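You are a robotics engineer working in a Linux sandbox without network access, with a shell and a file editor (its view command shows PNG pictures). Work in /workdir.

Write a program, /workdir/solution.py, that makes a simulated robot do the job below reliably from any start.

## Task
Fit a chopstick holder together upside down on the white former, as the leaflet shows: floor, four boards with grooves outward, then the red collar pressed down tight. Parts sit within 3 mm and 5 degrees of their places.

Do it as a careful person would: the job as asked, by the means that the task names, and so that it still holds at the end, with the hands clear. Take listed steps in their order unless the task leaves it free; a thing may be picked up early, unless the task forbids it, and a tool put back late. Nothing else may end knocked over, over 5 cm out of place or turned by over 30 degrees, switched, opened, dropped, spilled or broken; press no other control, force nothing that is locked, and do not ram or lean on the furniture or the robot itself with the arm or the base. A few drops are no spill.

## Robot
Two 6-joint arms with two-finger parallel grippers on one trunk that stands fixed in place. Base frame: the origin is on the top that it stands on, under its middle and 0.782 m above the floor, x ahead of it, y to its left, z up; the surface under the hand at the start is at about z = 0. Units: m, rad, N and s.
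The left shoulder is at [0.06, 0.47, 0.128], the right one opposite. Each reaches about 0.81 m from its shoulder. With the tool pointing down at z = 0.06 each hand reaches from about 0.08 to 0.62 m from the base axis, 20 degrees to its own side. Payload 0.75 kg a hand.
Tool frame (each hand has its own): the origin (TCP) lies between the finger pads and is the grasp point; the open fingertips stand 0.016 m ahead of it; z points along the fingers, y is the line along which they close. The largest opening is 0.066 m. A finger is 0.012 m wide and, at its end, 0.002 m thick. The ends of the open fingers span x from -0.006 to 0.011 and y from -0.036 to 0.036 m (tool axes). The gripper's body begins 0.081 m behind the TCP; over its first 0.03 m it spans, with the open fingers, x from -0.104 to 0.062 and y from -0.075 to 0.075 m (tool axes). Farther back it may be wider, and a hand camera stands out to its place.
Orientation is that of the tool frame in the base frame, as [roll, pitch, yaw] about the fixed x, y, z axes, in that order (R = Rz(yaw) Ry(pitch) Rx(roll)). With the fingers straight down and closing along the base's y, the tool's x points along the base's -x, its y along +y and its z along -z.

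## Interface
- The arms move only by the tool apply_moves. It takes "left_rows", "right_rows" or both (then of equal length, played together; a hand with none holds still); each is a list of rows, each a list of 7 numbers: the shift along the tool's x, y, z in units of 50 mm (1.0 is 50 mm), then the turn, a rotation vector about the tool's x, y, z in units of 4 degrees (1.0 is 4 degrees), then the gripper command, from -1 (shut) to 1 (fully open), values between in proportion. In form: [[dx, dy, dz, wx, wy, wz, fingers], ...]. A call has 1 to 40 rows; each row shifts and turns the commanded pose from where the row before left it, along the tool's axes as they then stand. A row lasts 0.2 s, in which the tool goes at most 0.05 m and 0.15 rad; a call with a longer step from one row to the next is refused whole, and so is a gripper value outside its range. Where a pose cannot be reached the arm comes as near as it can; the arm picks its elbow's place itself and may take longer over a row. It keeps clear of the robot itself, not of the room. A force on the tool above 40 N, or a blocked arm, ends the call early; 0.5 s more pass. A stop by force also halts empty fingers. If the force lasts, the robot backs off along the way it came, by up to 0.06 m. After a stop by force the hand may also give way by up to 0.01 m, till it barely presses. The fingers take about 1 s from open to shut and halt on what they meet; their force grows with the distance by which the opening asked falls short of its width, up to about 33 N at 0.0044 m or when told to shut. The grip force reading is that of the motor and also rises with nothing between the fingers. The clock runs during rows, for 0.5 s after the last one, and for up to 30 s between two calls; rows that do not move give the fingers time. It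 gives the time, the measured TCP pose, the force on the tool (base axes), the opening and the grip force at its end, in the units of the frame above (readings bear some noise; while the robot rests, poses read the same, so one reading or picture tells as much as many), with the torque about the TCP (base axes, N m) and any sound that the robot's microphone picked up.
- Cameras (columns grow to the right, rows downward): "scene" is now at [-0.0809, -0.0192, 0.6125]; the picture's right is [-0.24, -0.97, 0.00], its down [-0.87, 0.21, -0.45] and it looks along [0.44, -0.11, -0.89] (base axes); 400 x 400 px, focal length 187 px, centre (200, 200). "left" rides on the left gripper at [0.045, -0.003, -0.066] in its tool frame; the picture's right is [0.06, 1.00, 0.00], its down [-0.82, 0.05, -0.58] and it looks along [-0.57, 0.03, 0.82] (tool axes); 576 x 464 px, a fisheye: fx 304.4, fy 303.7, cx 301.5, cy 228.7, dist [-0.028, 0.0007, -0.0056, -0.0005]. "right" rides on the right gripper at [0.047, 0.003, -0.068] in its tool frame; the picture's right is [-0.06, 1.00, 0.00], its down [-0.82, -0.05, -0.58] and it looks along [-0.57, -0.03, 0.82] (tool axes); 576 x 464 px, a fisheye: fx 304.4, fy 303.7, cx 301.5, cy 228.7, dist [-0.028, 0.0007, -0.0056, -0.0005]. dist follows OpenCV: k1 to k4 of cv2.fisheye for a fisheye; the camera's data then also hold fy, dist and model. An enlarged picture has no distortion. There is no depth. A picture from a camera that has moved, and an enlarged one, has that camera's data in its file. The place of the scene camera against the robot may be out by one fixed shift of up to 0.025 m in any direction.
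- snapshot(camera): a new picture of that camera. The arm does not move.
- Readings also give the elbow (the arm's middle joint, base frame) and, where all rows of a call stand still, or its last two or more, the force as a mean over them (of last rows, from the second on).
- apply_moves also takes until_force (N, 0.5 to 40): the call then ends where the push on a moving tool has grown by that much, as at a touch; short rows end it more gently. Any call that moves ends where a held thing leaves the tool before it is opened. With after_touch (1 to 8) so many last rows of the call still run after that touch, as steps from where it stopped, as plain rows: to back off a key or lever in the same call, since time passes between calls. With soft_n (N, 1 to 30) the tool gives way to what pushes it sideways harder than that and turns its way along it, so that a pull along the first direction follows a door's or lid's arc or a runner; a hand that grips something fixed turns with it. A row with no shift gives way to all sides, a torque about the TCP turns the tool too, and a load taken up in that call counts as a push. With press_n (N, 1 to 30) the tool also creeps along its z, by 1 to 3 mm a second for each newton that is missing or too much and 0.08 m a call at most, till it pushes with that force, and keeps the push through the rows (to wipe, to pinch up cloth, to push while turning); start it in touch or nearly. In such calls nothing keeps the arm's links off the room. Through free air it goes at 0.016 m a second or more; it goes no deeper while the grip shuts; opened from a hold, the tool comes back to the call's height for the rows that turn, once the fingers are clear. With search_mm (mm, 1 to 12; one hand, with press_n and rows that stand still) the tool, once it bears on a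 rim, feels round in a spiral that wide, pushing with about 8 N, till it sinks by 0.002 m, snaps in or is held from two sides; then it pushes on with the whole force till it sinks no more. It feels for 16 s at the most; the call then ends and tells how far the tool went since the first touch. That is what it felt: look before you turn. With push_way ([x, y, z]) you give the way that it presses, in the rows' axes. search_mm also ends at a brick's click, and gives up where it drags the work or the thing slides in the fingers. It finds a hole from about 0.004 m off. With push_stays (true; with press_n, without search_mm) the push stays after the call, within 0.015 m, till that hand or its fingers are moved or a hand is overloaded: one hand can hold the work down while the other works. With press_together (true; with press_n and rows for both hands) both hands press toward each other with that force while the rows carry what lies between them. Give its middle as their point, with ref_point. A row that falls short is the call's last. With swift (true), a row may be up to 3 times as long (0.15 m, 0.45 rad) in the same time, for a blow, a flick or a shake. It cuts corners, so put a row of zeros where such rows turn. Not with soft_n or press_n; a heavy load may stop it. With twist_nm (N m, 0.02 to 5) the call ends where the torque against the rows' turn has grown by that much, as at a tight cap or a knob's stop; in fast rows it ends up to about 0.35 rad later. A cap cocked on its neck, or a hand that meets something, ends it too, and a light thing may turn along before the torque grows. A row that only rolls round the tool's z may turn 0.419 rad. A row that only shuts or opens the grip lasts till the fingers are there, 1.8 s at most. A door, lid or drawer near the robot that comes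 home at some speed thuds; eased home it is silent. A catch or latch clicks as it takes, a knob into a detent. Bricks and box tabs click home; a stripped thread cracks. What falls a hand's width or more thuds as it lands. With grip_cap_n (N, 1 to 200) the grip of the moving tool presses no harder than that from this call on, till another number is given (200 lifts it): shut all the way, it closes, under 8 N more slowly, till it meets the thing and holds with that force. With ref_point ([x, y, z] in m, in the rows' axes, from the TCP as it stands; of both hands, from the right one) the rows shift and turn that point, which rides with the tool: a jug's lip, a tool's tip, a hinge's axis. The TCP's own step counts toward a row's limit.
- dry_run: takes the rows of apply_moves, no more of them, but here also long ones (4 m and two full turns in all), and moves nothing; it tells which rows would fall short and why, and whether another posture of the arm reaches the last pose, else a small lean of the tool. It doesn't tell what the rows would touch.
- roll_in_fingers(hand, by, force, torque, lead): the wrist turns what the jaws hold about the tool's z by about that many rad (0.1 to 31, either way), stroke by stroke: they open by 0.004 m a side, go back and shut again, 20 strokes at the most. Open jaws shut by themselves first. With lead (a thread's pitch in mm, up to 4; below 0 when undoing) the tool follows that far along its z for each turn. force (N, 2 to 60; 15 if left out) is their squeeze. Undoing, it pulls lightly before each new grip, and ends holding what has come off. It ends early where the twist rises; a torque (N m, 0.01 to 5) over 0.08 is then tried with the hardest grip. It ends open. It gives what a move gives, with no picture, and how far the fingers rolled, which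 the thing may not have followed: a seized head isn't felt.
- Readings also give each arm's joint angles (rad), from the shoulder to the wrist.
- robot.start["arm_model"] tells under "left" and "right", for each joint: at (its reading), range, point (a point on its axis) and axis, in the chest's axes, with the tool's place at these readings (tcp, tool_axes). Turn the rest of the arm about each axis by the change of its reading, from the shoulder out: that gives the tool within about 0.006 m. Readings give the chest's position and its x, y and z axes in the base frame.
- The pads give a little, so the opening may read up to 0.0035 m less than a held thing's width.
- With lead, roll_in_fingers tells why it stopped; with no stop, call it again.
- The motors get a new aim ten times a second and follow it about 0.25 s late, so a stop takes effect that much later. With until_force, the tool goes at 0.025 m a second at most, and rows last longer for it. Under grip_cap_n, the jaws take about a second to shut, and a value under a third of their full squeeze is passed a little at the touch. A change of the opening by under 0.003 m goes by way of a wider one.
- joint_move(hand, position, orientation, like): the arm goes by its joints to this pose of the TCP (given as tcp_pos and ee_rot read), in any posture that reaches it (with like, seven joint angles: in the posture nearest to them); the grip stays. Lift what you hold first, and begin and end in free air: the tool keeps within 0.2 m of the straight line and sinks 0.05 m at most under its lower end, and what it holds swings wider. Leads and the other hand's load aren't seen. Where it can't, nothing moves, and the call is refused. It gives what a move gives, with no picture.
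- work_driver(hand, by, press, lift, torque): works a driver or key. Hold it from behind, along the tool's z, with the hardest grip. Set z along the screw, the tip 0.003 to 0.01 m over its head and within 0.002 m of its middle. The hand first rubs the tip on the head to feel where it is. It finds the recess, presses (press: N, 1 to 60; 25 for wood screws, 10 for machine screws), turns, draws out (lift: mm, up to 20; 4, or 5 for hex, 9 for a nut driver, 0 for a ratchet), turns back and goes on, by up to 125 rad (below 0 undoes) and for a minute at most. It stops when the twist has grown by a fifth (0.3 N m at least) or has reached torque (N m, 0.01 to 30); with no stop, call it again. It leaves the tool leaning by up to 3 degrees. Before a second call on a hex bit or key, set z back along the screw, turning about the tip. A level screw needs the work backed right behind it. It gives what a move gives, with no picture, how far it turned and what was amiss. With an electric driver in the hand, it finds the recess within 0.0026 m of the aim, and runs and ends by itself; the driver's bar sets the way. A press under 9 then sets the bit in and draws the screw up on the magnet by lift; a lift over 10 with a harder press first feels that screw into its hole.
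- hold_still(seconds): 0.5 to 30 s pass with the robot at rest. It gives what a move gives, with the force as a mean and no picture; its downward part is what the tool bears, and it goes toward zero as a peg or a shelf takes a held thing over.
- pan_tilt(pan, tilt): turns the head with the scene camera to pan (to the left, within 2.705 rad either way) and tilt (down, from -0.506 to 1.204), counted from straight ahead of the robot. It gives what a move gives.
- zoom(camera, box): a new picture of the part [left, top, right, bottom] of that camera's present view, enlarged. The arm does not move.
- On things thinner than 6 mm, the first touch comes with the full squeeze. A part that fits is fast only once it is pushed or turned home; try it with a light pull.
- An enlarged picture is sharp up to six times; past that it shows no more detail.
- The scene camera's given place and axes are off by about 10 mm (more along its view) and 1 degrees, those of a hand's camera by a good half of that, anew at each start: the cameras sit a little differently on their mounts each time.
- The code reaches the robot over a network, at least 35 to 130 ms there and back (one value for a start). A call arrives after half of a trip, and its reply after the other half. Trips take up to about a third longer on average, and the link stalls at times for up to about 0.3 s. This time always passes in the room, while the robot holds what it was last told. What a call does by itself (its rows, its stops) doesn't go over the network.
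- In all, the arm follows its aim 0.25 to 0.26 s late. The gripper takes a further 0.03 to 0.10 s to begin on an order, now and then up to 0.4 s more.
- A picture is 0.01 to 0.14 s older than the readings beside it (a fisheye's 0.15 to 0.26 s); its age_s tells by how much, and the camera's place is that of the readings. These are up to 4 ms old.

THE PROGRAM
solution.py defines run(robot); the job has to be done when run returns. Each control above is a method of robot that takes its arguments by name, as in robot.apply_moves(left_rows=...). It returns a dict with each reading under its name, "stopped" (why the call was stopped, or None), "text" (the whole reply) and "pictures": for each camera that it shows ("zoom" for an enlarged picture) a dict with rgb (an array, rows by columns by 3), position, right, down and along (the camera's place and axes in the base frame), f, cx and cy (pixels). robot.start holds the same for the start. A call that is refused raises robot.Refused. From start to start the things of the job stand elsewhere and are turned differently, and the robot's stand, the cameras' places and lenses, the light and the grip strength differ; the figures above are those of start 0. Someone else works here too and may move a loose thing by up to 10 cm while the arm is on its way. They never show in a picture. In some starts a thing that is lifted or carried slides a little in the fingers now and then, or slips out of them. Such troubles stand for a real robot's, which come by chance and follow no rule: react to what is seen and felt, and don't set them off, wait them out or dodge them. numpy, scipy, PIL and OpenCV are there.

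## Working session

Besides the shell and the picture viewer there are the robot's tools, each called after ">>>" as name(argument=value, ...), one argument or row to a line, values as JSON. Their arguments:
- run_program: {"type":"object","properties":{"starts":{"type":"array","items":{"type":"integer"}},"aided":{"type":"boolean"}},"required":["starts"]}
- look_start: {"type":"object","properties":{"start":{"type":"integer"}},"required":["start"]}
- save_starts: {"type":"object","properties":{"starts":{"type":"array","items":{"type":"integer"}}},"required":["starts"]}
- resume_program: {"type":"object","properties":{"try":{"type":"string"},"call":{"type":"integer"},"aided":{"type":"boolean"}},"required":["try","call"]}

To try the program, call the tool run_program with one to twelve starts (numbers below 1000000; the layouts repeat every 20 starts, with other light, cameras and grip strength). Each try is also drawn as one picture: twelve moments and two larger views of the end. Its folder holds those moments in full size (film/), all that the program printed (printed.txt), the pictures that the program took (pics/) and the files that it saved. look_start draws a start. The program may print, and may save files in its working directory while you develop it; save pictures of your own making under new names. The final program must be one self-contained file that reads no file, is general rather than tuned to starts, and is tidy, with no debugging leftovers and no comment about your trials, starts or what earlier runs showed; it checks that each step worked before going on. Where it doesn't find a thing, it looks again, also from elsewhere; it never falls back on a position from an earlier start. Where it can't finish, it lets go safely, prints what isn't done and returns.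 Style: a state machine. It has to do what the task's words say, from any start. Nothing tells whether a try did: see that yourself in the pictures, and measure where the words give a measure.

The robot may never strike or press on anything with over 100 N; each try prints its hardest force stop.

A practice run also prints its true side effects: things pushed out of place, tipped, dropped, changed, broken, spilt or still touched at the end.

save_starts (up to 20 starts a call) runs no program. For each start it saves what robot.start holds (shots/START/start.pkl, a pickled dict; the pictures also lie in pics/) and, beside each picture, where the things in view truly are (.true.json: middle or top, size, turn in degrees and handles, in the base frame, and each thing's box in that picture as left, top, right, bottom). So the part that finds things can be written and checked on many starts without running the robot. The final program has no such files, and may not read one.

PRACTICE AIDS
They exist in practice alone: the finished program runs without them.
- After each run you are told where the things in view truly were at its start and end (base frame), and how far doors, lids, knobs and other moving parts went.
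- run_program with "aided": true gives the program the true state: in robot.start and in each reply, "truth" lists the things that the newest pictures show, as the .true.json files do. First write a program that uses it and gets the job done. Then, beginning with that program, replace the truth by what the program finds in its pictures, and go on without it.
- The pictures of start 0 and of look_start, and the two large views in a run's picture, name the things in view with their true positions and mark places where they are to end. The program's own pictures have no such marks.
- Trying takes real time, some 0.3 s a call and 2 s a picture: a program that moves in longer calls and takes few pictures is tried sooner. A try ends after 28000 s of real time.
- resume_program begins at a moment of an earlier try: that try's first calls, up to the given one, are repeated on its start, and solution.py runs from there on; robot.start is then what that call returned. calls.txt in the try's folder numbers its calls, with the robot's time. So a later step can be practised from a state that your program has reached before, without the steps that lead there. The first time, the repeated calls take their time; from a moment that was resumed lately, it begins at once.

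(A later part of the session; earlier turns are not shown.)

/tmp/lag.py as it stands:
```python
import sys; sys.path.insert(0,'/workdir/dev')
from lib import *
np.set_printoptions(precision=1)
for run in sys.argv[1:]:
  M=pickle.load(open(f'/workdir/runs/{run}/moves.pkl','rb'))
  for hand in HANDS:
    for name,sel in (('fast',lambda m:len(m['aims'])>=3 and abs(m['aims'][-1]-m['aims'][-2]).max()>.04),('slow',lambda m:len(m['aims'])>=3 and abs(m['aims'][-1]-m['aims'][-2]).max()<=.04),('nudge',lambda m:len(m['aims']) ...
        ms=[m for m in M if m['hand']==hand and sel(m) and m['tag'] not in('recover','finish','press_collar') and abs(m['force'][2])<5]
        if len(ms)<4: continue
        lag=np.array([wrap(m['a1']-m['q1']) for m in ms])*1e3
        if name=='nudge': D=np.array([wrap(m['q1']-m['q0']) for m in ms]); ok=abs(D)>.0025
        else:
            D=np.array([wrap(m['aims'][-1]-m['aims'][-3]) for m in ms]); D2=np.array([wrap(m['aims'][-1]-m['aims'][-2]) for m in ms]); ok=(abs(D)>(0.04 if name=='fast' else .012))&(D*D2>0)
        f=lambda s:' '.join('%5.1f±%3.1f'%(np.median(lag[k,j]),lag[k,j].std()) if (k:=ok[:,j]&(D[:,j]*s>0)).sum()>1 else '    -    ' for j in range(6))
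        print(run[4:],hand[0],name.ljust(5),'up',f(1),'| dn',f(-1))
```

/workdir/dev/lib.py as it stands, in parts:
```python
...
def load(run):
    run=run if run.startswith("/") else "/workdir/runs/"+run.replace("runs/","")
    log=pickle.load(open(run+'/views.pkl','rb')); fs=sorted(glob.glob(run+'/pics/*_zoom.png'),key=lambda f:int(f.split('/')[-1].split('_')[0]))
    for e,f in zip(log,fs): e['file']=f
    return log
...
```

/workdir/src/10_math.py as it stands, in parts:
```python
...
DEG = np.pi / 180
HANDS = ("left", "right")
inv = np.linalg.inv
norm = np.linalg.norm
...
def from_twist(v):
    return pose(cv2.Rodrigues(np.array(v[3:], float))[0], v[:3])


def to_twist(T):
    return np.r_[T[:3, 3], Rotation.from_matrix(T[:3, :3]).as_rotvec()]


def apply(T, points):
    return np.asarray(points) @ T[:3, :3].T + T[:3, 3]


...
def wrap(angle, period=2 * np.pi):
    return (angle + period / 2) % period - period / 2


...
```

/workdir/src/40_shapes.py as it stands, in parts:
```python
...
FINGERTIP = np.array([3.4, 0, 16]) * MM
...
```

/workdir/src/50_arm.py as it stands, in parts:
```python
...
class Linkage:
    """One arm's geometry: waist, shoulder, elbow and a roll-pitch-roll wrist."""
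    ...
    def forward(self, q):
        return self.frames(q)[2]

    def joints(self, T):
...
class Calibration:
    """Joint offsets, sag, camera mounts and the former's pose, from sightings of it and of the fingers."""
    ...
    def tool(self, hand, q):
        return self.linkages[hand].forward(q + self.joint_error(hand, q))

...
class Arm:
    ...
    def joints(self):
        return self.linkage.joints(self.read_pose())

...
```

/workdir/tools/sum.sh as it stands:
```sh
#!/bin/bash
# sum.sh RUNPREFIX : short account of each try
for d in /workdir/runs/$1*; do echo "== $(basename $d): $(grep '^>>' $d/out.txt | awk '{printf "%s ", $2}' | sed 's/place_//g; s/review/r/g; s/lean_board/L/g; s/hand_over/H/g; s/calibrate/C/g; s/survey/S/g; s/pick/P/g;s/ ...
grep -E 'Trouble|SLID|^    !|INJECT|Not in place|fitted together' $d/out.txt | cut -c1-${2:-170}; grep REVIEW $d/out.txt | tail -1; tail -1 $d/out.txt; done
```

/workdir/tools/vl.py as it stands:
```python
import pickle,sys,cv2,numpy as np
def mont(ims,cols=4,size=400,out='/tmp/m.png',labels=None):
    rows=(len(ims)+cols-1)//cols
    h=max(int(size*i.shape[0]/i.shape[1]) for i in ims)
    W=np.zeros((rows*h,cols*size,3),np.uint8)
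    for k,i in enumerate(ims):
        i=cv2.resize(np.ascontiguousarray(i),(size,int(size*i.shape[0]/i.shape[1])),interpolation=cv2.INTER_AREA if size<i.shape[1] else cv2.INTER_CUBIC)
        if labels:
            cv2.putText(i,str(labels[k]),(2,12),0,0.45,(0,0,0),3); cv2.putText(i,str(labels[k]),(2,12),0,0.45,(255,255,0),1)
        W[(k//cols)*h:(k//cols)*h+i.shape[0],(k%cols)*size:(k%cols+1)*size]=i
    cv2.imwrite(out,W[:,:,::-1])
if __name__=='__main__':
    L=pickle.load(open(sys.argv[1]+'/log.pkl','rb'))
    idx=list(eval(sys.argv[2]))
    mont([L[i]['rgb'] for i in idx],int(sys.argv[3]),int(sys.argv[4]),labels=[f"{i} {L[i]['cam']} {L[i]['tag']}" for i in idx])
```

```bash
cd /workdir; bash tools/sum.sh 018 150; grep -hE 'GAUGE|press z [78]' runs/018*/out.txt | cut -c1-80; python3 /tmp/lag.py 018_start3 018_start8 | grep -v nudge
```

```text
== 018_start19: C S P floor r P board r L r P H board r L r P H board r L r P H board r L r P collar r gauge_collar press r S P REC r gauge_collar press r gauge_collar finish 
   SLID NARROW pic 38 [ 0.21  0.46 19.69] [-0.34 -0.41  0.98] tips now [  4.25  -0.03 113.46]
   SLID WIDE pic 69 [-0.09 -0.07  2.92] [-0.06  0.26  0.01] tips now [  1.16   0.03 108.03]
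   SLID WIDE pic 78 [-1.74 -1.26  1.42] [-0.16  0.72 -0.06] tips now [-6.95 -0.01 73.39]
Trouble in PICK: the part is not where it was
The holder is fitted together.
   REVIEW [-0.5 0.2 0.5|0.1 -0.0 0.0] [-0.5 -0.4 -0.2|0.1 -0.4 -0.1] [0.6 0.3 -0.1|-0.1 0.5 -0.0] [0.3 -0.9 0.5|0.1 0.3 -0.0] [-0.2 0.9 0.5|-0.1 -0.2 -0.0] [-0.8 -0.4 1.0|-0.1 -0.7 -0.0]
cpu 60 s, 124 pictures
== 018_start3: C S P floor r P board r L r P H board r L r P H board r L r P H board r L r L r L r L r L r L r L r L r L r L r L r L r L r P collar r gauge_collar press r gauge_collar finish 
The holder is fitted together.
   REVIEW [0.7 -1.0 -0.3|-0.1 -0.1 -0.1] [0.3 -0.3 -0.2|0.1 0.2 -0.0] [-0.1 0.3 -0.2|-0.1 -0.0 0.0] [0.3 0.2 0.5|-0.1 0.3 0.1] [-0.1 -0.2 0.3|0.1 -0.1 -0.1] [0.0 -0.3 1.9|0.1 -0.4 0.0]
cpu 68 s, 122 pictures
== 018_start5: C S P floor r P board r L r P H board r P H board r L r L r P H board r L r L r P REC REC r P S P REC REC r P S P collar r gauge_collar press r gauge_collar finish 
   SLID NARROW pic 33 [-0.05 -0.51  3.05] [ 0.17  0.51 -0.35] tips now [ 2.57 -0.01 98.48]
   SLID NARROW pic 34 [-0.17  0.07  5.72] [ 0.13  0.01 -0.  ] tips now [  2.4    0.05 104.21]
    ! call 322 right at [201.3 -425.2 63.3 | 87.1 -157.3 -0.2] ["right hand out of reach, approached as far as the arm can: row 5 (row 5: the arm woul
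Trouble in PICK: the right arm fell short
Trouble in RECOVER: it found no way there; nothing moved
    ! call 339 right at [201.0 -426.6 65.5 | -86.4 157.8 -0.2] ["right hand out of reach, approached as far as the arm can: row 5 (row 5: the arm woul
Trouble in PICK: the right arm fell short
Trouble in RECOVER: it found no way there; nothing moved
The holder is fitted together.
   REVIEW [-0.4 -0.3 0.1|0.0 0.0 -0.1] [-0.3 -0.9 -0.3|0.2 -0.3 -0.2] [0.5 0.8 -0.2|-0.1 0.5 -0.1] [0.5 -0.8 0.5|0.1 0.4 -0.2] [-0.4 0.7 0.6|-0.1 -0.4 -0.1] [-0.7 -0.6 1.6|0.2 -0.8 -0.2]
cpu 64 s, 127 pictures
== 018_start8: C S P floor r P board r P H board r L r P H board r L r L r P H board r L r P collar r gauge_collar press r gauge_collar finish 
The holder is fitted together.
   REVIEW [-0.1 0.3 -0.9|0.4 0.1 -0.2] [0.0 0.1 -0.3|-0.0 0.0 0.0] [0.3 -0.1 -0.1|0.0 0.3 -0.0] [0.1 -0.2 0.6|0.0 0.0 -0.0] [0.2 0.2 0.5|-0.0 0.2 0.1] [-0.2 -0.1 2.0|-0.2 -0.7 -0.0]
cpu 45 s, 109 pictures
   GAUGE centre 71.74 [-0.24 -0.29  0.34] [[0.325, -0.2, 0.072]]
    press z 83.5 aim 1.6 [0.0, -0.1, 0.7] 0.066
    press z 82.9 aim 1.2 [0.8, 1.1, 2.0] 0.066
    press z 81.2 aim 1.9 [-0.9, -0.6, 1.7] 0.066
    press z 80.8 aim 1.3 [-0.2, -0.6, 4.1] 0.066
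    press z 80.4 aim 0.7 [-1.7, -1.6, 5.6] 0.066
   GAUGE centre 71.45 [-0.05  0.32 -0.33] [[0.325, -0.2, 0.071]]
    press z 83.5 aim 0.4 [0.9, -0.2, 1.5] 0.066
    press z 81.3 aim 1.6 [0.1, -0.7, 1.8] 0.066
    press z 80.1 aim 1.8 [0.8, -0.6, 3.7] 0.066
    press z 79.9 aim 1.0 [0.5, -1.0, 5.5] 0.066
    press z 79.6 aim 0.3 [-1.3, -2.1, 7.6] 0.066
   GAUGE centre 70.25 [-0.64 -0.57  0.2 ] [[0.325, -0.2, 0.07]]
   GAUGE centre 71.70 [-0.06 -0.46  0.15] [[0.325, -0.05, 0.072]]
    press z 81.6 aim 5.1 [0.5, -0.8, 0.8] 0.066
    press z 81.1 aim 4.6 [0.2, 0.6, 1.1] 0.066
    press z 80.6 aim 4.1 [0.0, 0.8, 3.8] 0.066
    press z 80.2 aim 3.5 [-0.3, 0.1, 6.5] 0.066
   GAUGE centre 70.90 [-0.07 -0.72  0.04] [[0.325, -0.05, 0.071]]
   GAUGE centre 71.72 [-0.15 -0.79  0.04] [[0.275, -0.1, 0.072]]
    press z 84.0 aim 1.0 [-0.2, -1.1, 1.3] 0.066
    press z 82.9 aim 1.1 [0.4, 1.1, 1.6] 0.066
    press z 81.8 aim 1.2 [-0.1, 0.0, 1.6] 0.066
    press z 80.8 aim 1.2 [-0.5, 0.6, 4.1] 0.066
    press z 80.5 aim 0.5 [-1.1, -0.2, 3.6] 0.066
    press z 80.3 aim -0.3 [-0.1, -0.4, 4.8] 0.066
    press z 80.0 aim -1.0 [-1.0, -1.5, 5.6] 0.066
   GAUGE centre 70.69 [-0.26 -0.84 -0.03] [[0.275, -0.1, 0.071]]
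   GAUGE centre 71.67 [-0.34 -0.37 -0.06] [[0.275, -0.1, 0.072]]
    press z 82.9 aim -0.4 [-0.7, 0.6, 2.0] 0.066
    press z 81.4 aim 0.1 [0.3, -0.3, 2.5] 0.066
    press z 80.5 aim 0.1 [-0.4, -1.2, 3.4] 0.066
    press z 80.2 aim -0.6 [0.0, -0.5, 4.2] 0.066
    press z 79.9 aim -1.3 [-0.5, 0.1, 6.0] 0.066
    press z 79.6 aim -2.0 [-1.6, -1.3, 5.2] 0.066
    press z 79.4 aim -2.8 [-1.6, -1.7, 7.7] 0.066
   GAUGE centre 70.53 [-0.27 -0.53  0.08] [[0.275, -0.1, 0.07]]
start3 l fast  up     -      -2.1±1.6   0.4±3.0   5.6±4.5     -       2.9±1.9 | dn     -     -19.0±3.9 -16.7±2.0   1.1±1.0  -1.3±2.3  -2.7±3.3
start3 l slow  up   2.1±1.3  -2.9±2.1   1.9±2.2   6.3±3.8   5.6±2.0   3.0±3.3 | dn  -1.6±2.0 -25.3±2.1 -14.5±2.1  -0.6±3.3  -3.0±2.1  -3.7±2.7
start3 r fast  up     -       1.8±4.5 -16.1±7.8   4.7±1.3  11.1±1.4   3.7±3.3 | dn     -         -     -26.4±2.2  -3.8±0.5   6.9±5.8  -4.6±2.3
start3 r slow  up     -       3.7±9.3  -9.5±5.9   4.2±0.6   9.7±9.6   5.6±0.2 | dn  -1.5±5.2 -24.0±11.8 -28.9±15.3     -       1.9±5.1   0.2±4.3
start8 l fast  up     -      -4.2±3.3   7.8±7.9   9.4±5.4     -      -5.4±6.2 | dn     -     -19.5±1.7 -12.0±2.3   4.9±4.0  -9.6±4.8 -10.1±1.9
start8 l slow  up     -       0.4±2.7   2.3±1.5  10.1±1.0   0.6±2.7  -1.5±4.7 | dn   0.7±3.0 -23.4±2.6 -10.1±2.2   3.0±5.9  -4.4±2.4  -4.3±4.5
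start8 r fast  up     -      -0.4±4.3  10.0±8.9   3.4±1.5  -6.0±5.7   4.7±4.4 | dn     -         -     -13.0±5.5  -2.6±0.1 -14.3±5.2  -4.9±4.7
start8 r slow  up   5.1±2.0  -6.6±5.3   6.4±6.0     -      -7.0±7.1   8.9±2.7 | dn  -0.9±1.4 -28.4±7.4  -3.6±9.3     -     -13.3±5.0  -8.1±6.2
```

```bash
cd /workdir && cat > /tmp/off8.py <<'E'
import sys; sys.path.insert(0,'/workdir/dev')
from lib import *
np.set_printoptions(precision=1)
U=np.r_[[.05]*3,[4*DEG]*3]; D=[]
for run,s in (('018_start3',3),('018_start8',8),('018_start19',19)):
  d=pickle.load(open(f'/workdir/shots/{s}/start.pkl','rb')); L=Linkage(d['arm_model']['right'],np.array(d['chest position']))
  ms=[m for m in pickle.load(open(f'/workdir/runs/{run}/moves.pkl','rb')) if m['hand']=='right']
  A=L.forward(ms[0]['a0'])
  for m in ms:
        m['rows']=[]
        for q in m['aims']:
            aim=L.forward(q); v=to_twist(inv(A)@aim); count=int(max(norm(v[:3])/.048,norm(v[3:])/.145))+1
            for left in range(count,0,-1):
                v=to_twist(inv(A)@aim)/left/U; v[abs(v)<.005]=0; A=A@from_twist(v*U); m['rows'].append(v)
  D.append((L,ms))
  print(run,[(m['call'],m['tag'][:3],*(wrap(m['a1']-m['q1'])*1e3).round().astype(int).tolist()) for m in ms if m['tag']=='review'][:14])
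H={'none':lambda r:r}
for t in (.006,.01,.02):
    H['s%g'%t]=lambda r,t=t:r*np.r_[[norm(r[:3])>t]*3,1,1,1]
    H['t%g'%t]=lambda r,t=t:r*np.r_[1,1,1,[norm(r[3:])>t]*3]
    H['b%g'%t]=lambda r,t=t:r*(abs(r).max()>t)
    H['c%g'%t]=lambda r,t=t:r*(abs(r)>t)
H['r3']=lambda r:r.round(3)
for name,h in H.items():
    o=[]
    for L,ms in D:
        B=L.forward(ms[0]['a0']); out=[]
        for m in ms:
            for r in m['rows']: B=B@from_twist(h(r)*U)
            out.append(wrap(L.joints(B)-m['q1'])*1e3)
        o.append(np.sqrt(np.mean((np.array(out)-[0,-13,-7,0,0,0])**2,axis=0))[[0,2,4]])
    print(name,np.ravel(o),end=' | ' if name[0] in 'sb' else '\n')
E
python3 /tmp/off8.py; grep -h '!' runs/018_start5/out.txt | head -1; grep -E 'REVIEW|>> lean' runs/018_start3/out.txt | tail -28 | grep REVIEW | sed 's/[^[|]*|[^ ]* \([^ ]*\) [^]]*/\1/g'
```

```text
018_start3 [(69, 'rev', 2, -2, -21, -5, 6, -3), (95, 'rev', 4, -1, -23, -7, 6, 0), (103, 'rev', 2, -3, -22, -3, 1, -8), (165, 'rev', -3, -24, -14, 3, 7, 0), (176, 'rev', -2, -26, -9, 1, 3, 3), (237, 'rev', 1, 7, -44, 9, 19, 9), (247, 'rev', 1, 12, -56, 5, 29, 5), (298, 'rev', -4, -28, -11, -6, 5, -1), (308, 'rev', -7, -23, -15, -1, 3, -7), (317, 'rev', -3, 16, -60, 6, 27, 6), (327, 'rev', -7, -24, -24, -3, 13, -7), (335, 'rev', -2, 1, -32, -5, 9, -12), (345, 'rev', -3, 26, -80, 9, 40, 8), (353, 'rev', -5, -23, -23, -8, 14, -5)]
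018_start8 [(76, 'rev', 0, -4, -17, 0, 2, -2), (109, 'rev', 0, 4, -28, -6, 11, -1), (163, 'rev', -1, -27, 10, 8, -12, -8), (174, 'rev', -3, -25, -2, 6, 1, -12), (233, 'rev', 4, -7, -2, 5, -6, -1), (243, 'rev', 10, -11, -2, 7, -5, 5), (253, 'rev', -3, -20, 7, 11, -18, -10), (303, 'rev', 6, -26, 6, -11, -9, 10), (313, 'rev', 6, -24, 0, -5, -8, 13), (347, 'rev', 15, -19, 17, 3, -12, 17), (367, 'rev', 3, -11, 7, 3, -10, 4)]
018_start19 [(71, 'rev', 3, -5, -12, -5, 3, -2), (104, 'rev', -4, -3, -22, -6, 11, -9), (113, 'rev', 0, -8, -5, -6, 0, 3), (167, 'rev', -9, -23, -1, 10, 0, -9), (177, 'rev', -8, -23, 3, 9, -8, -11), (231, 'rev', 4, 1, -12, 4, -2, -3), (239, 'rev', -4, -5, -9, 6, 2, -7), (304, 'rev', 6, -19, 0, -4, -1, 8), (316, 'rev', 2, -2, -20, -6, 9, 5), (358, 'rev', 5, -4, -11, -5, -1, 6), (375, 'rev', 2, -2, -22, -2, 9, 4), (394, 'rev', 2, -7, -5, -3, -3, 2), (413, 'rev', -1, -10, -6, 6, 3, 0)]
none [ 4.7 23.  13.6  5.5 12.8 10.7  4.6  9.2  6.1]
s0.006 [ 5.  25.9 15.2  5.5 12.8 10.7  4.6  9.2  6.1] | t0.006 [ 4.6 26.3 17.7  5.7 13.  10.9  4.4  9.   5.6]
b0.006 [ 4.7 24.7 15.3  5.5 12.8 10.7  4.6  9.2  6.1] | c0.006 [ 6.1 40.1 29.4  4.  15.1 19.6  4.5 10.5 10. ]
s0.01 [ 6.7 52.9 34.3  5.  11.9 10.   4.6  9.2  5.5] | t0.01 [ 6.7 30.7 21.4  5.3 14.6 12.9  4.3  9.3  5.8]
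b0.01 [ 6.1 34.6 18.9  5.4 12.9 10.9  4.7  9.4  6.1] | c0.01 [ 13.5 157.  148.8   7.7  17.   20.6   7.8  26.4  30.3]
s0.02 [ 59.6 283.4 163.5  14.9  46.3  17.9  47.4  52.   24.4] | t0.02 [10.4 39.6 25.   9.3 31.  30.5  5.1 10.9 11. ]
b0.02 [ 33.6 114.2  47.8  20.3  71.6  24.1  44.5  60.8  24.3] | c0.02 [ 78.4 189.  189.5  19.3 144.6  62.5  86.9  76.7  51.3]
r3 [ 4.8 25.  14.5  5.6 13.2 10.5  4.7 10.   6.4]
    ! call 322 right at [201.3 -425.2 63.3 | 87.1 -157.3 -0.2] ["right hand out of reach, approached as far as the arm can: row 5 (row 5: the arm would meet the robot's body; short by 0.01 m and 0.0 rad)", "right joints allow a turn about the tool's z of: [1.396, 0.0]"]
   REVIEW [0.1] [3.3] [0.0] [3.4] [-0.2]
   REVIEW [-0.0] [3.0] [0.2] [0.0] [3.4]
   REVIEW [0.0] [3.1] [0.7] [0.3] [-0.2]
   REVIEW [0.2] [0.1] [3.0] [3.1] [0.2]
   REVIEW [-0.1] [-0.0] [3.2] [-0.0] [3.5]
   REVIEW [-0.1] [0.8] [3.2] [0.2] [-0.1]
   REVIEW [0.1] [3.6] [-0.2] [3.4] [3.2]
   REVIEW [0.0] [3.4] [3.2] [3.4] [-0.1]
   REVIEW [0.2] [3.2] [3.5] [6.9] [0.1]
   REVIEW [0.1] [3.2] [3.5] [-0.0] [0.1]
   REVIEW [-0.0] [3.1] [0.2] [2.8] [3.8]
   REVIEW [0.1] [3.2] [0.2] [3.1] [0.2]
   REVIEW [0.2] [0.1] [-0.1] [3.6] [-0.2]
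   REVIEW [-0.0] [0.2] [0.1] [0.3] [-0.1] [-0.3]
   REVIEW [-0.1] [0.2] [-0.0] [0.3] [-0.1] [-0.4]
```

```bash
cd /workdir && cat > /tmp/ln.py <<'E'
import sys; sys.path.insert(0,'/workdir/dev')
from lib import *
np.set_printoptions(precision=1)
run=sys.argv[1]; s=int(run.split('start')[1])%20; lo,hi=map(int,sys.argv[2:4])
d=pickle.load(open(f'/workdir/shots/{s}/start.pkl','rb')); Ls={h:Linkage(d['arm_model'][h],np.array(d['chest position'])) for h in HANDS}
log=load(run); e=log[-1]; C=Calibration(Ls,e['mounts'],e['mounts']['scene']); C.x=e['x']; F=e['former']
for m in pickle.load(open(f'/workdir/runs/{run}/moves.pkl','rb')):
    if lo<=m['call']<=hi:
        T=inv(F)@C.tool(m['hand'],m['q1']); L=Ls[m['hand']]
        print(m['call'],m['tag'][:6],apply(T,FINGERTIP)*1e3,'lead',(L.forward(m['a1'])-L.forward(m['q1']))[:3,3]*1e3,m['force'],'elbow %.2f'%m['q1'][2])
E
python3 /tmp/ln.py 018_start3 298 346; grep -E 'REVIEW' runs/018_start3/out.txt | sed -n 8,13p
```

```text
298 review [-17.1   9.4 165. ] lead [ 2.5 -1.7 17.6] [2.6, 5.8, 2.1] elbow 1.08
300 lean_b [-16.5   8.6 165.1] lead [ 2.  -0.8 17.5] [2.6, 4.5, 0.7] elbow 1.09
301 lean_b [ 77.1  -2.2 114.8] lead [ 0.1  2.5 12.3] [2.2, 4.7, 2.1] elbow 0.67
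302 lean_b [ 74.7  -0.4 108.4] lead [2.1 3.8 9.4] [-2.6, -4.4, -1.7] elbow 0.67
304 lean_b [ 41.3  -3.1 112.4] lead [-3.8  3.6 19.5] [8.8, 7.5, 1.2] elbow 0.85
305 lean_b [ 39.8  -1.8 116. ] lead [ 1.3  4.9 13.1] [-0.1, -1.9, -1.1] elbow 0.84
306 lean_b [ 43.5   1.  115. ] lead [6.1 1.2 8.7] [-4.2, -6.2, -1.1] elbow 0.81
307 lean_b [ 49.8  -0.7 154.2] lead [5.4 1.8 8.6] [-4.2, -5.7, -2.1] elbow 0.64
308 review [-18.4   8.7 166.8] lead [ 3.7 -0.8 16. ] [1.8, 5.2, 2.0] elbow 1.09
310 lean_b [-18.1   8.3 166.7] lead [ 3.4 -0.4 16.1] [1.5, 5.7, 0.4] elbow 1.09
311 lean_b [-55.2   0.8 108.3] lead [4.  0.1 6.6] [-1.1, -2.1, 0.0] elbow 1.13
312 lean_b [-52.5  -0.5 112. ] lead [ 4.6  2.4 22.2] [0.2, 0.5, -3.0] elbow 1.12
313 lean_b [-39.3   1.3 114.9] lead [8.9 1.5 8.6] [-4.6, -5.8, -0.7] elbow 1.08
314 lean_b [-41.    0.1 110.9] lead [ 4.9 -0.  13.6] [2.6, 4.6, 3.8] elbow 1.09
315 lean_b [-45.9   0.3 112.9] lead [ 0.5  0.6 17.9] [2.2, 5.8, 0.2] elbow 1.11
316 lean_b [-53.6   0.4 156. ] lead [ 1.7  2.1 21.4] [-0.2, 0.3, -3.1] elbow 1.01
317 review [ 15.4 -10.6 165.3] lead [2.7 1.5 8.4] [-5.4, -6.7, -3.2] elbow 0.42
319 lean_b [ 15.5 -10.2 164.8] lead [2.6 1.1 8.9] [-4.0, -4.2, -1.9] elbow 0.42
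320 lean_b [ 52.5  -1.4 112.3] lead [ 2.2  1.3 19.2] [5.4, 6.5, 1.1] elbow 0.78
321 lean_b [ 53.9   1.5 113.2] lead [ 4.3  0.8 22.3] [3.2, 4.7, 0.6] elbow 0.78
322 lean_b [ 53.3   0.3 113.2] lead [ 4.9 -0.2 21. ] [1.0, 1.1, -1.5] elbow 0.78
323 lean_b [ 41.3  -3.4 112.6] lead [-4.7  4.1 19.8] [9.1, 8.2, 2.0] elbow 0.86
324 lean_b [ 39.4  -0.6 116.9] lead [2.2 4.  7.5] [-1.7, -5.8, 0.6] elbow 0.84
325 lean_b [ 47.   -0.5 113.9] lead [5.7 0.8 9.5] [-4.4, -5.4, -1.5] elbow 0.80
326 lean_b [ 52.3  -2.2 152. ] lead [ 5.1  1.2 10.7] [-4.9, -6.1, -3.1] elbow 0.64
327 review [-18.6   8.9 164.4] lead [ 4.1 -1.1 19.1] [1.6, 6.7, 1.9] elbow 1.09
329 lean_b [-18.3   8.4 164.9] lead [ 3.8 -0.6 18.6] [2.4, 5.2, 0.6] elbow 1.09
330 lean_b [  0.3 -53.4 112.8] lead [3.  0.7 4.2] [0.9, 0.1, 2.1] elbow 1.22
331 lean_b [  1.3 -39.8 115.3] lead [1.9 8.1 9.4] [-4.4, -9.9, -0.6] elbow 1.13
332 lean_b [ -0.3 -40.8 115.3] lead [ 1.8  1.9 17. ] [3.3, 5.2, 0.8] elbow 1.16
333 lean_b [ -0.5 -47.8 114.9] lead [ 4.   0.4 17. ] [3.9, 5.3, 0.4] elbow 1.19
334 lean_b [  0.5 -52.4 156.2] lead [ 4.6 -0.1 21. ] [0.3, 0.3, -1.5] elbow 1.11
335 review [-15.7   9.8 165.8] lead [ 3.7  3.4 10.1] [-2.5, -4.7, -1.5] elbow 1.08
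337 lean_b [-15.5  10.5 166.1] lead [3.5 2.7 9.8] [-1.2, -4.5, -1.3] elbow 1.07
338 lean_b [-54.8   0.  112.2] lead [4.3 1.3 5.4] [-0.4, -0.4, 0.7] elbow 1.13
339 lean_b [-53.8  -0.2 111.3] lead [5.5 2.8 9.8] [-2.6, -5.1, -1.8] elbow 1.13
340 lean_b [-53.1  -0.5 112. ] lead [ 5.   2.9 18.7] [1.0, 0.9, -1.0] elbow 1.12
341 lean_b [-39.6   0.9 114.4] lead [8.2 2.1 9. ] [-4.8, -4.9, -0.5] elbow 1.08
342 lean_b [-40.8  -0.5 111.5] lead [ 3.4  1.4 14.8] [2.1, 3.3, 0.0] elbow 1.09
343 lean_b [-49.6   0.7 114.9] lead [ 2.6  1.5 17.1] [3.4, 6.0, 0.6] elbow 1.11
344 lean_b [-55.1   0.6 155.7] lead [ 3.6  1.7 20.5] [-0.1, -0.4, -2.0] elbow 1.02
345 review [ 15.7 -11.5 165. ] lead [2.8 2.  9. ] [-7.1, -6.4, -2.8] elbow 0.44
   REVIEW [-0.1 -0.2 -0.8|0.0 0.0 -0.1] [3.2 -1.1 -0.3|-0.0 3.0 -0.2] [0.2 0.3 -0.1|-0.0 0.2 0.1] [3.8 -0.9 -0.3|0.1 3.4 -0.1] [15.9 -0.5 -1.1|0.1 15.4 -0.1]
   REVIEW [0.3 -0.6 -0.8|-0.2 0.1 -0.1] [3.3 -0.8 -0.1|0.1 3.3 -0.0] [-0.0 0.4 -0.1|-0.1 0.0 0.0] [3.7 -0.5 -0.0|0.0 3.4 -0.1] [-0.1 -0.4 0.3|0.2 -0.2 -0.0]
   REVIEW [-0.1 0.5 -0.2|0.1 -0.0 0.2] [3.2 0.1 0.3|0.1 3.0 -0.2] [0.3 -0.1 0.1|0.0 0.2 0.2] [0.1 -0.9 0.4|0.1 0.0 0.1] [3.6 -0.1 0.4|-0.0 3.4 0.1]
   REVIEW [-0.2 -0.9 -0.4|-0.2 0.0 -0.1] [3.0 -0.3 -0.2|0.2 3.1 -0.2] [0.7 0.4 -0.2|-0.1 0.7 -0.1] [0.3 -0.8 0.2|0.1 0.3 0.0] [-0.2 0.2 0.1|0.0 -0.2 -0.1]
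   REVIEW [-0.1 0.2 -0.5|0.0 0.2 0.0] [0.1 0.2 -0.1|-0.0 0.1 0.1] [3.2 -0.4 0.2|0.0 3.0 -0.0] [3.3 -0.5 -0.2|0.1 3.1 0.1] [0.3 -0.2 0.2|0.0 0.2 -0.0]
   REVIEW [-0.5 0.6 -1.0|0.1 -0.1 -0.1] [0.0 0.2 0.3|-0.1 -0.0 -0.1] [3.4 -0.1 0.1|0.0 3.2 -0.0] [0.0 -0.8 0.5|0.1 -0.0 0.0] [3.7 0.1 0.2|-0.1 3.5 -0.1]
```

```bash
cd /workdir && python3 /tmp/ln.py 018_start3 288 298; for s in 3 5 8 19; do echo start $s; grep -E -B1 -A60 '# grip right (66|65)' runs/018_start$s/out.txt | grep -E 'held vs|# grip right 6|REVIEW' | awk '/held/{h=$0} /grip/{g=$0; n=1} /REVIEW/{if(n&&h){print h; print substr(g,24); gsub(/[^[|]*\|[^ ]* /,""); gsub(/ [^] ]*\]/,"]"); print}; n=0;h=""}' | paste - - - | sed 's/  */ /g'; done
```

```text
288 place_ [ 32.5  -0.3 128.4] lead [3.2 2.2 9.6] [-3.3, -3.5, -1.4] elbow 0.76
289 place_ [ 33.1   0.8 128.4] lead [3.5 1.5 9.6] [-4.6, -5.6, -1.6] elbow 0.75
290 place_ [ 33.1   0.9 128.1] lead [3.7 0.5 9.8] [-3.9, -5.7, -2.0] elbow 0.73
291 place_ [ 33.1  -0.2 125. ] lead [ 2.6 -1.  20.4] [5.4, 6.9, 0.6] elbow 0.75
292 place_ [ 33.   -0.3 127.3] lead [ 2.7 -0.7 21.3] [3.9, 6.2, 0.8] elbow 0.75
294 place_ [ 33.3  -1.1 115.9] lead [ 0.2  1.6 13.4] [4.9, 5.5, 5.8] elbow 0.80
296 place_ [ 32.9  -1.7 116.4] lead [ 0.6  2.1 12.9] [-1.1, -1.8, -1.1] elbow 0.80
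297 place_ [ 32.9  -1.9 150.1] lead [ 1.   1.4 13.3] [-2.9, -4.5, -2.7] elbow 0.69
298 review [-17.1   9.4 165. ] lead [ 2.5 -1.7 17.6] [2.6, 5.8, 2.1] elbow 1.08
start 3
 = held vs seat [-0.6 0.3 5.7 | 0.4 0.0 0.2] [2.0, 2.5, 3.3]	 0.0 moved [0.3 0.2 -0.1 | -0.1 0.1 0.0] call 67	 REVIEW [0.1]
 = held vs seat [-0.1 0.8 0.7 | 0.2 1.7 0.1] [1.9, 2.1, 9.4]	 0.0 moved [-0.0 -0.0 -0.2 | 0.0 0.0 0.0] call 93	 REVIEW [0.1] [3.0]
 = held vs seat [0.4 0.1 0.8 | 0.0 2.0 -0.1] [4.2, 6.2, 4.1]	 0.0 moved [-0.2 0.1 -1.1 | 0.0 -0.1 0.0] call 163	 REVIEW [0.2] [0.1] [3.1]
 = held vs seat [0.1 -0.5 0.9 | -0.2 2.3 0.1] [0.7, 2.8, 4.1]	 0.1 moved [-0.1 0.0 -0.1 | 0.0 -0.0 0.0] call 235	 REVIEW [0.1] [0.0] [0.0] [2.9]
 = held vs seat [0.3 -1.0 1.2 | -0.0 2.5 -0.3] [4.9, 5.5, 5.8]	 0.1 moved [-0.4 0.5 -0.5 | -0.2 -0.1 -0.1] call 296	 REVIEW [0.0] [3.0] [0.2] [3.4] [15.4]
start 5
 = held vs seat [-1.3 0.5 5.1 | 0.0 0.4 0.2] [0.4, -0.3, 4.7]	 0.2 moved [1.5 -1.4 1.2 | -0.1 0.1 0.1] call 66	 REVIEW [-0.1]
 = held vs seat [-0.1 -0.8 0.4 | -0.0 1.9 0.0] [0.0, 1.0, 8.3]	 0.1 moved [1.3 0.2 2.9 | -0.4 0.4 -0.1] call 100	 REVIEW [-0.1] [13.1]
 = held vs seat [0.4 0.3 0.8 | -0.1 2.7 0.0] [0.5, -0.3, 8.5]	 0.1 moved [-0.2 0.3 2.5 | 0.1 -0.4 -0.0] call 155	 REVIEW [-0.0] [0.1] [-0.0]
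 = held vs seat [0.5 -0.7 0.8 | -0.5 0.9 0.2] [0.6, -1.6, 14.6]	 0.1 moved [2.5 -1.2 6.5 | 0.5 0.1 -0.1] call 227	 REVIEW [-0.2] [3.2] [0.1] [3.1]
 = held vs seat [0.5 0.8 1.0 | 0.4 2.6 0.1] [1.4, 1.7, 6.3]	 0.0 moved [0.1 -0.0 3.8 | 0.2 0.1 -0.0] call 297	 REVIEW [-0.1] [3.1] [0.2] [0.3] [3.1]
start 8
 = held vs seat [0.1 1.0 3.9 | 0.3 0.3 -0.1] [-0.1, -1.2, 8.4]	 0.1 moved [0.2 -0.4 -0.1 | 0.1 -0.1 0.0] call 74	 REVIEW [-0.2]
 = held vs seat [0.7 0.2 0.5 | 0.1 1.6 0.1] [0.8, 0.7, 9.6]	 0.0 moved [1.0 0.8 2.9 | -0.1 -0.1 0.0] call 107	 REVIEW [0.2] [0.1]
 = held vs seat [-0.4 0.5 1.0 | -0.0 2.9 0.0] [0.3, 0.0, 2.4]	 0.3 moved [-0.6 -0.4 1.3 | 0.1 -0.1 0.0] call 161	 REVIEW [0.1] [0.3] [3.4]
 = held vs seat [0.2 -0.1 1.9 | -0.1 1.4 0.1] [0.9, 1.1, 11.7]	 0.0 moved [0.9 -1.0 3.2 | 0.4 0.2 0.0] call 231	 REVIEW [0.2] [0.3] [3.2] [2.8]
 = held vs seat [0.4 -0.4 1.0 | -0.1 2.6 0.3] [1.8, 2.0, 11.2]	 0.0 moved [0.0 0.0 3.3 | -0.4 -0.3 0.0] call 301	 REVIEW [0.1] [0.2] [0.1] [0.1] [8.2]
start 19
 = held vs seat [0.5 -0.1 4.9 | -0.0 0.0 0.0] [0.4, -1.1, 9.4]	 0.1 moved [-0.0 0.0 -0.0 | 0.1 0.0 0.1] call 69	 REVIEW [0.1]
 = held vs seat [-0.3 0.6 0.4 | 0.1 2.1 -0.2] [1.3, 1.0, 11.7]	 0.0 moved [-0.2 0.0 -0.2 | 0.0 -0.1 0.0] call 102	 REVIEW [0.0] [3.1]
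 = held vs seat [-0.8 -0.0 -0.5 | 0.3 3.1 0.1] [0.0, 1.0, 9.7]	 0.0 moved [0.2 0.1 -0.1 | -0.1 -0.0 -0.0] call 165	 REVIEW [0.3] [0.3] [2.9]
 = held vs seat [0.3 0.2 1.2 | 0.1 2.1 0.0] [-0.2, -0.8, 12.5]	 0.1 moved [-0.1 -0.0 -0.1 | 0.0 -0.1 0.0] call 229	 REVIEW [0.0] [-0.1] [0.2] [6.4]
 = held vs seat [-0.7 -0.2 0.2 | 0.3 3.4 -0.2] [-0.8, -0.5, 8.5]	 0.0 moved [-0.0 -0.1 -0.1 | 0.0 -0.0 -0.0] call 302	 REVIEW [-0.1] [13.2] [0.4] [0.2] [-0.2]
```

```bash
cd /workdir && awk '/>> press_collar/{n++} n==1' runs/018_start19/out.txt | grep -v 'press z' | awk '/\. pic/{k=$3 $5; if(k==p && c++>0) next; if(k!=p) c=0; p=k} {print}' | cut -c1-170 | head -40;  awk '/>> press_collar/{n++} n==1' runs/018_start19/out.txt | grep 'pic 105' | awk '{print $5,$7}' | tr '\n' ' '
```

```text
>> press_collar  call 365 pic 107 t 589.6
    ~ settle right 1.1 -> 0.5 in 2 call 368
>> review  call 374 pic 107 t 610.3
    . pic 107 right FORMER sup 0.91 d [0.1 -0.5 -0.3 | 0.0 0.0 0.1]
    . pic 107 right FLOOR sup 0.60 d [-0.4 0.1 -0.1 | 0.1 0.1 -0.2]
    . pic 107 right NARROW sup 0.84 d [-0.0 -0.5 0.0 | 0.1 -0.3 -0.1]
    . pic 107 right NARROW sup 0.80 d [-0.1 -0.2 -0.2 | 0.0 -3.2 -0.1]
    . pic 107 right WIDE sup 0.90 d [0.0 -0.6 0.6 | 0.1 0.2 -0.1]
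    . pic 107 right WIDE sup 0.89 d [-0.0 -0.6 0.6 | 0.1 -2.8 -0.1]
    . pic 107 right COLLAR sup 0.94 d [-0.5 -0.4 1.8 | 0.2 -0.7 -0.1]
   REVIEW [-0.3 -0.5 0.0|0.1 -0.3 -0.1] [0.4 0.1 -0.4|-0.0 0.6 -0.1] [0.2 -0.7 0.6|0.1 0.2 -0.1] [-0.1 0.7 0.5|-0.1 -0.1 -0.0] [-0.6 -0.4 1.8|0.2 -0.7 -0.1]
>> survey floor call 376 pic 108 t 612.2
    . pic 108 scene FLOOR sup 0.90 d [-0.3 -1.7 -0.0 | 0.1 -0.0 -1.5]
    . pic 108 scene FLOOR sup 0.55 d [1.6 -2.0 0.2 | -0.0 -0.1 -2.4]
    . pic 109 scene FLOOR sup 0.51 d [2.1 4.1 -0.2 | -0.1 0.0 3.5]
    . pic 109 scene FLOOR sup 0.62 d [0.9 -7.0 1.2 | 0.1 -0.0 -0.5]
    . pic 110 scene FLOOR sup 0.61 d [-1.2 0.5 -0.1 | -0.0 0.0 1.4]
    . pic 110 scene FLOOR sup 0.67 d [-0.6 -0.9 0.2 | -0.1 -0.0 0.2]
    . pic 108 scene FLOOR sup 0.90 d [1.1 2.1 1.1 | -0.7 0.6 -0.5]
    . pic 108 scene FLOOR sup 0.90 d [9.7 1.7 13.4 | -0.2 7.0 -0.0]
    . pic 109 scene FLOOR sup 0.57 d [0.6 6.4 -6.7 | 4.5 10.5 4.7]
    . pic 109 scene FLOOR sup 0.58 d [-1.3 -0.3 0.5 | -0.1 3.3 3.0]
    . pic 110 scene FLOOR sup 0.60 d [2.5 0.2 -0.8 | -0.8 2.1 -0.3]
    . pic 110 scene FLOOR sup 0.70 d [-2.4 2.6 -0.5 | -3.2 0.7 -0.3]
    . pic 111 scene FLOOR sup 0.88 d [0.3 0.6 3.2 | -1.2 0.3 0.1]
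   LOOSE [('FLOOR', '[601.4 -287.6 26.0 | -4.5 -53.8 -3.7]', True)]
>> pick floor call 381 pic 112 t 618.9
    . pic 112 right FLOOR sup 0.78 d [-11.8 15.6 12.6 | 6.2 -6.0 1.1]
    ~ settle right 1.7 -> 0.7 in 3 call 387
    . pic 113 right FLOOR sup 0.50 d [-2.8 2.2 5.3 | 0.3 -3.8 -0.1]
Trouble in PICK: the part is not where it was
>> recover floor call 388 pic 114 t 640.9
    # grip left 66.0 F 0.1 moved [0.0 0.0 0.0 | 0.0 -0.0 -0.0] call 389
    # grip right 66.0 F 0.1 moved [-0.0 -0.0 -0.2 | 0.0 -0.1 0.0] call 391
    . pic 114 scene FORMER sup 0.72 d [-21.6 4.6 -5.8 | -0.2 0.3 -5.2]
    . pic 114 scene FORMER sup 0.88 d [1.2 -7.2 -1.8 | 0.0 -0.6 -5.1]
    . pic 115 scene FORMER sup 0.84 d [-0.1 0.3 0.5 | -0.1 0.0 -0.0]
>> review floor call 393 pic 116 t 652.1
    . pic 116 right FORMER sup 0.83 d [-0.5 -0.3 -1.0 | -0.4 -0.1 -0.2]
    . pic 116 right FLOOR sup 0.76 d [0.2 -0.1 -0.2 | -0.1 0.2 0.1]
```

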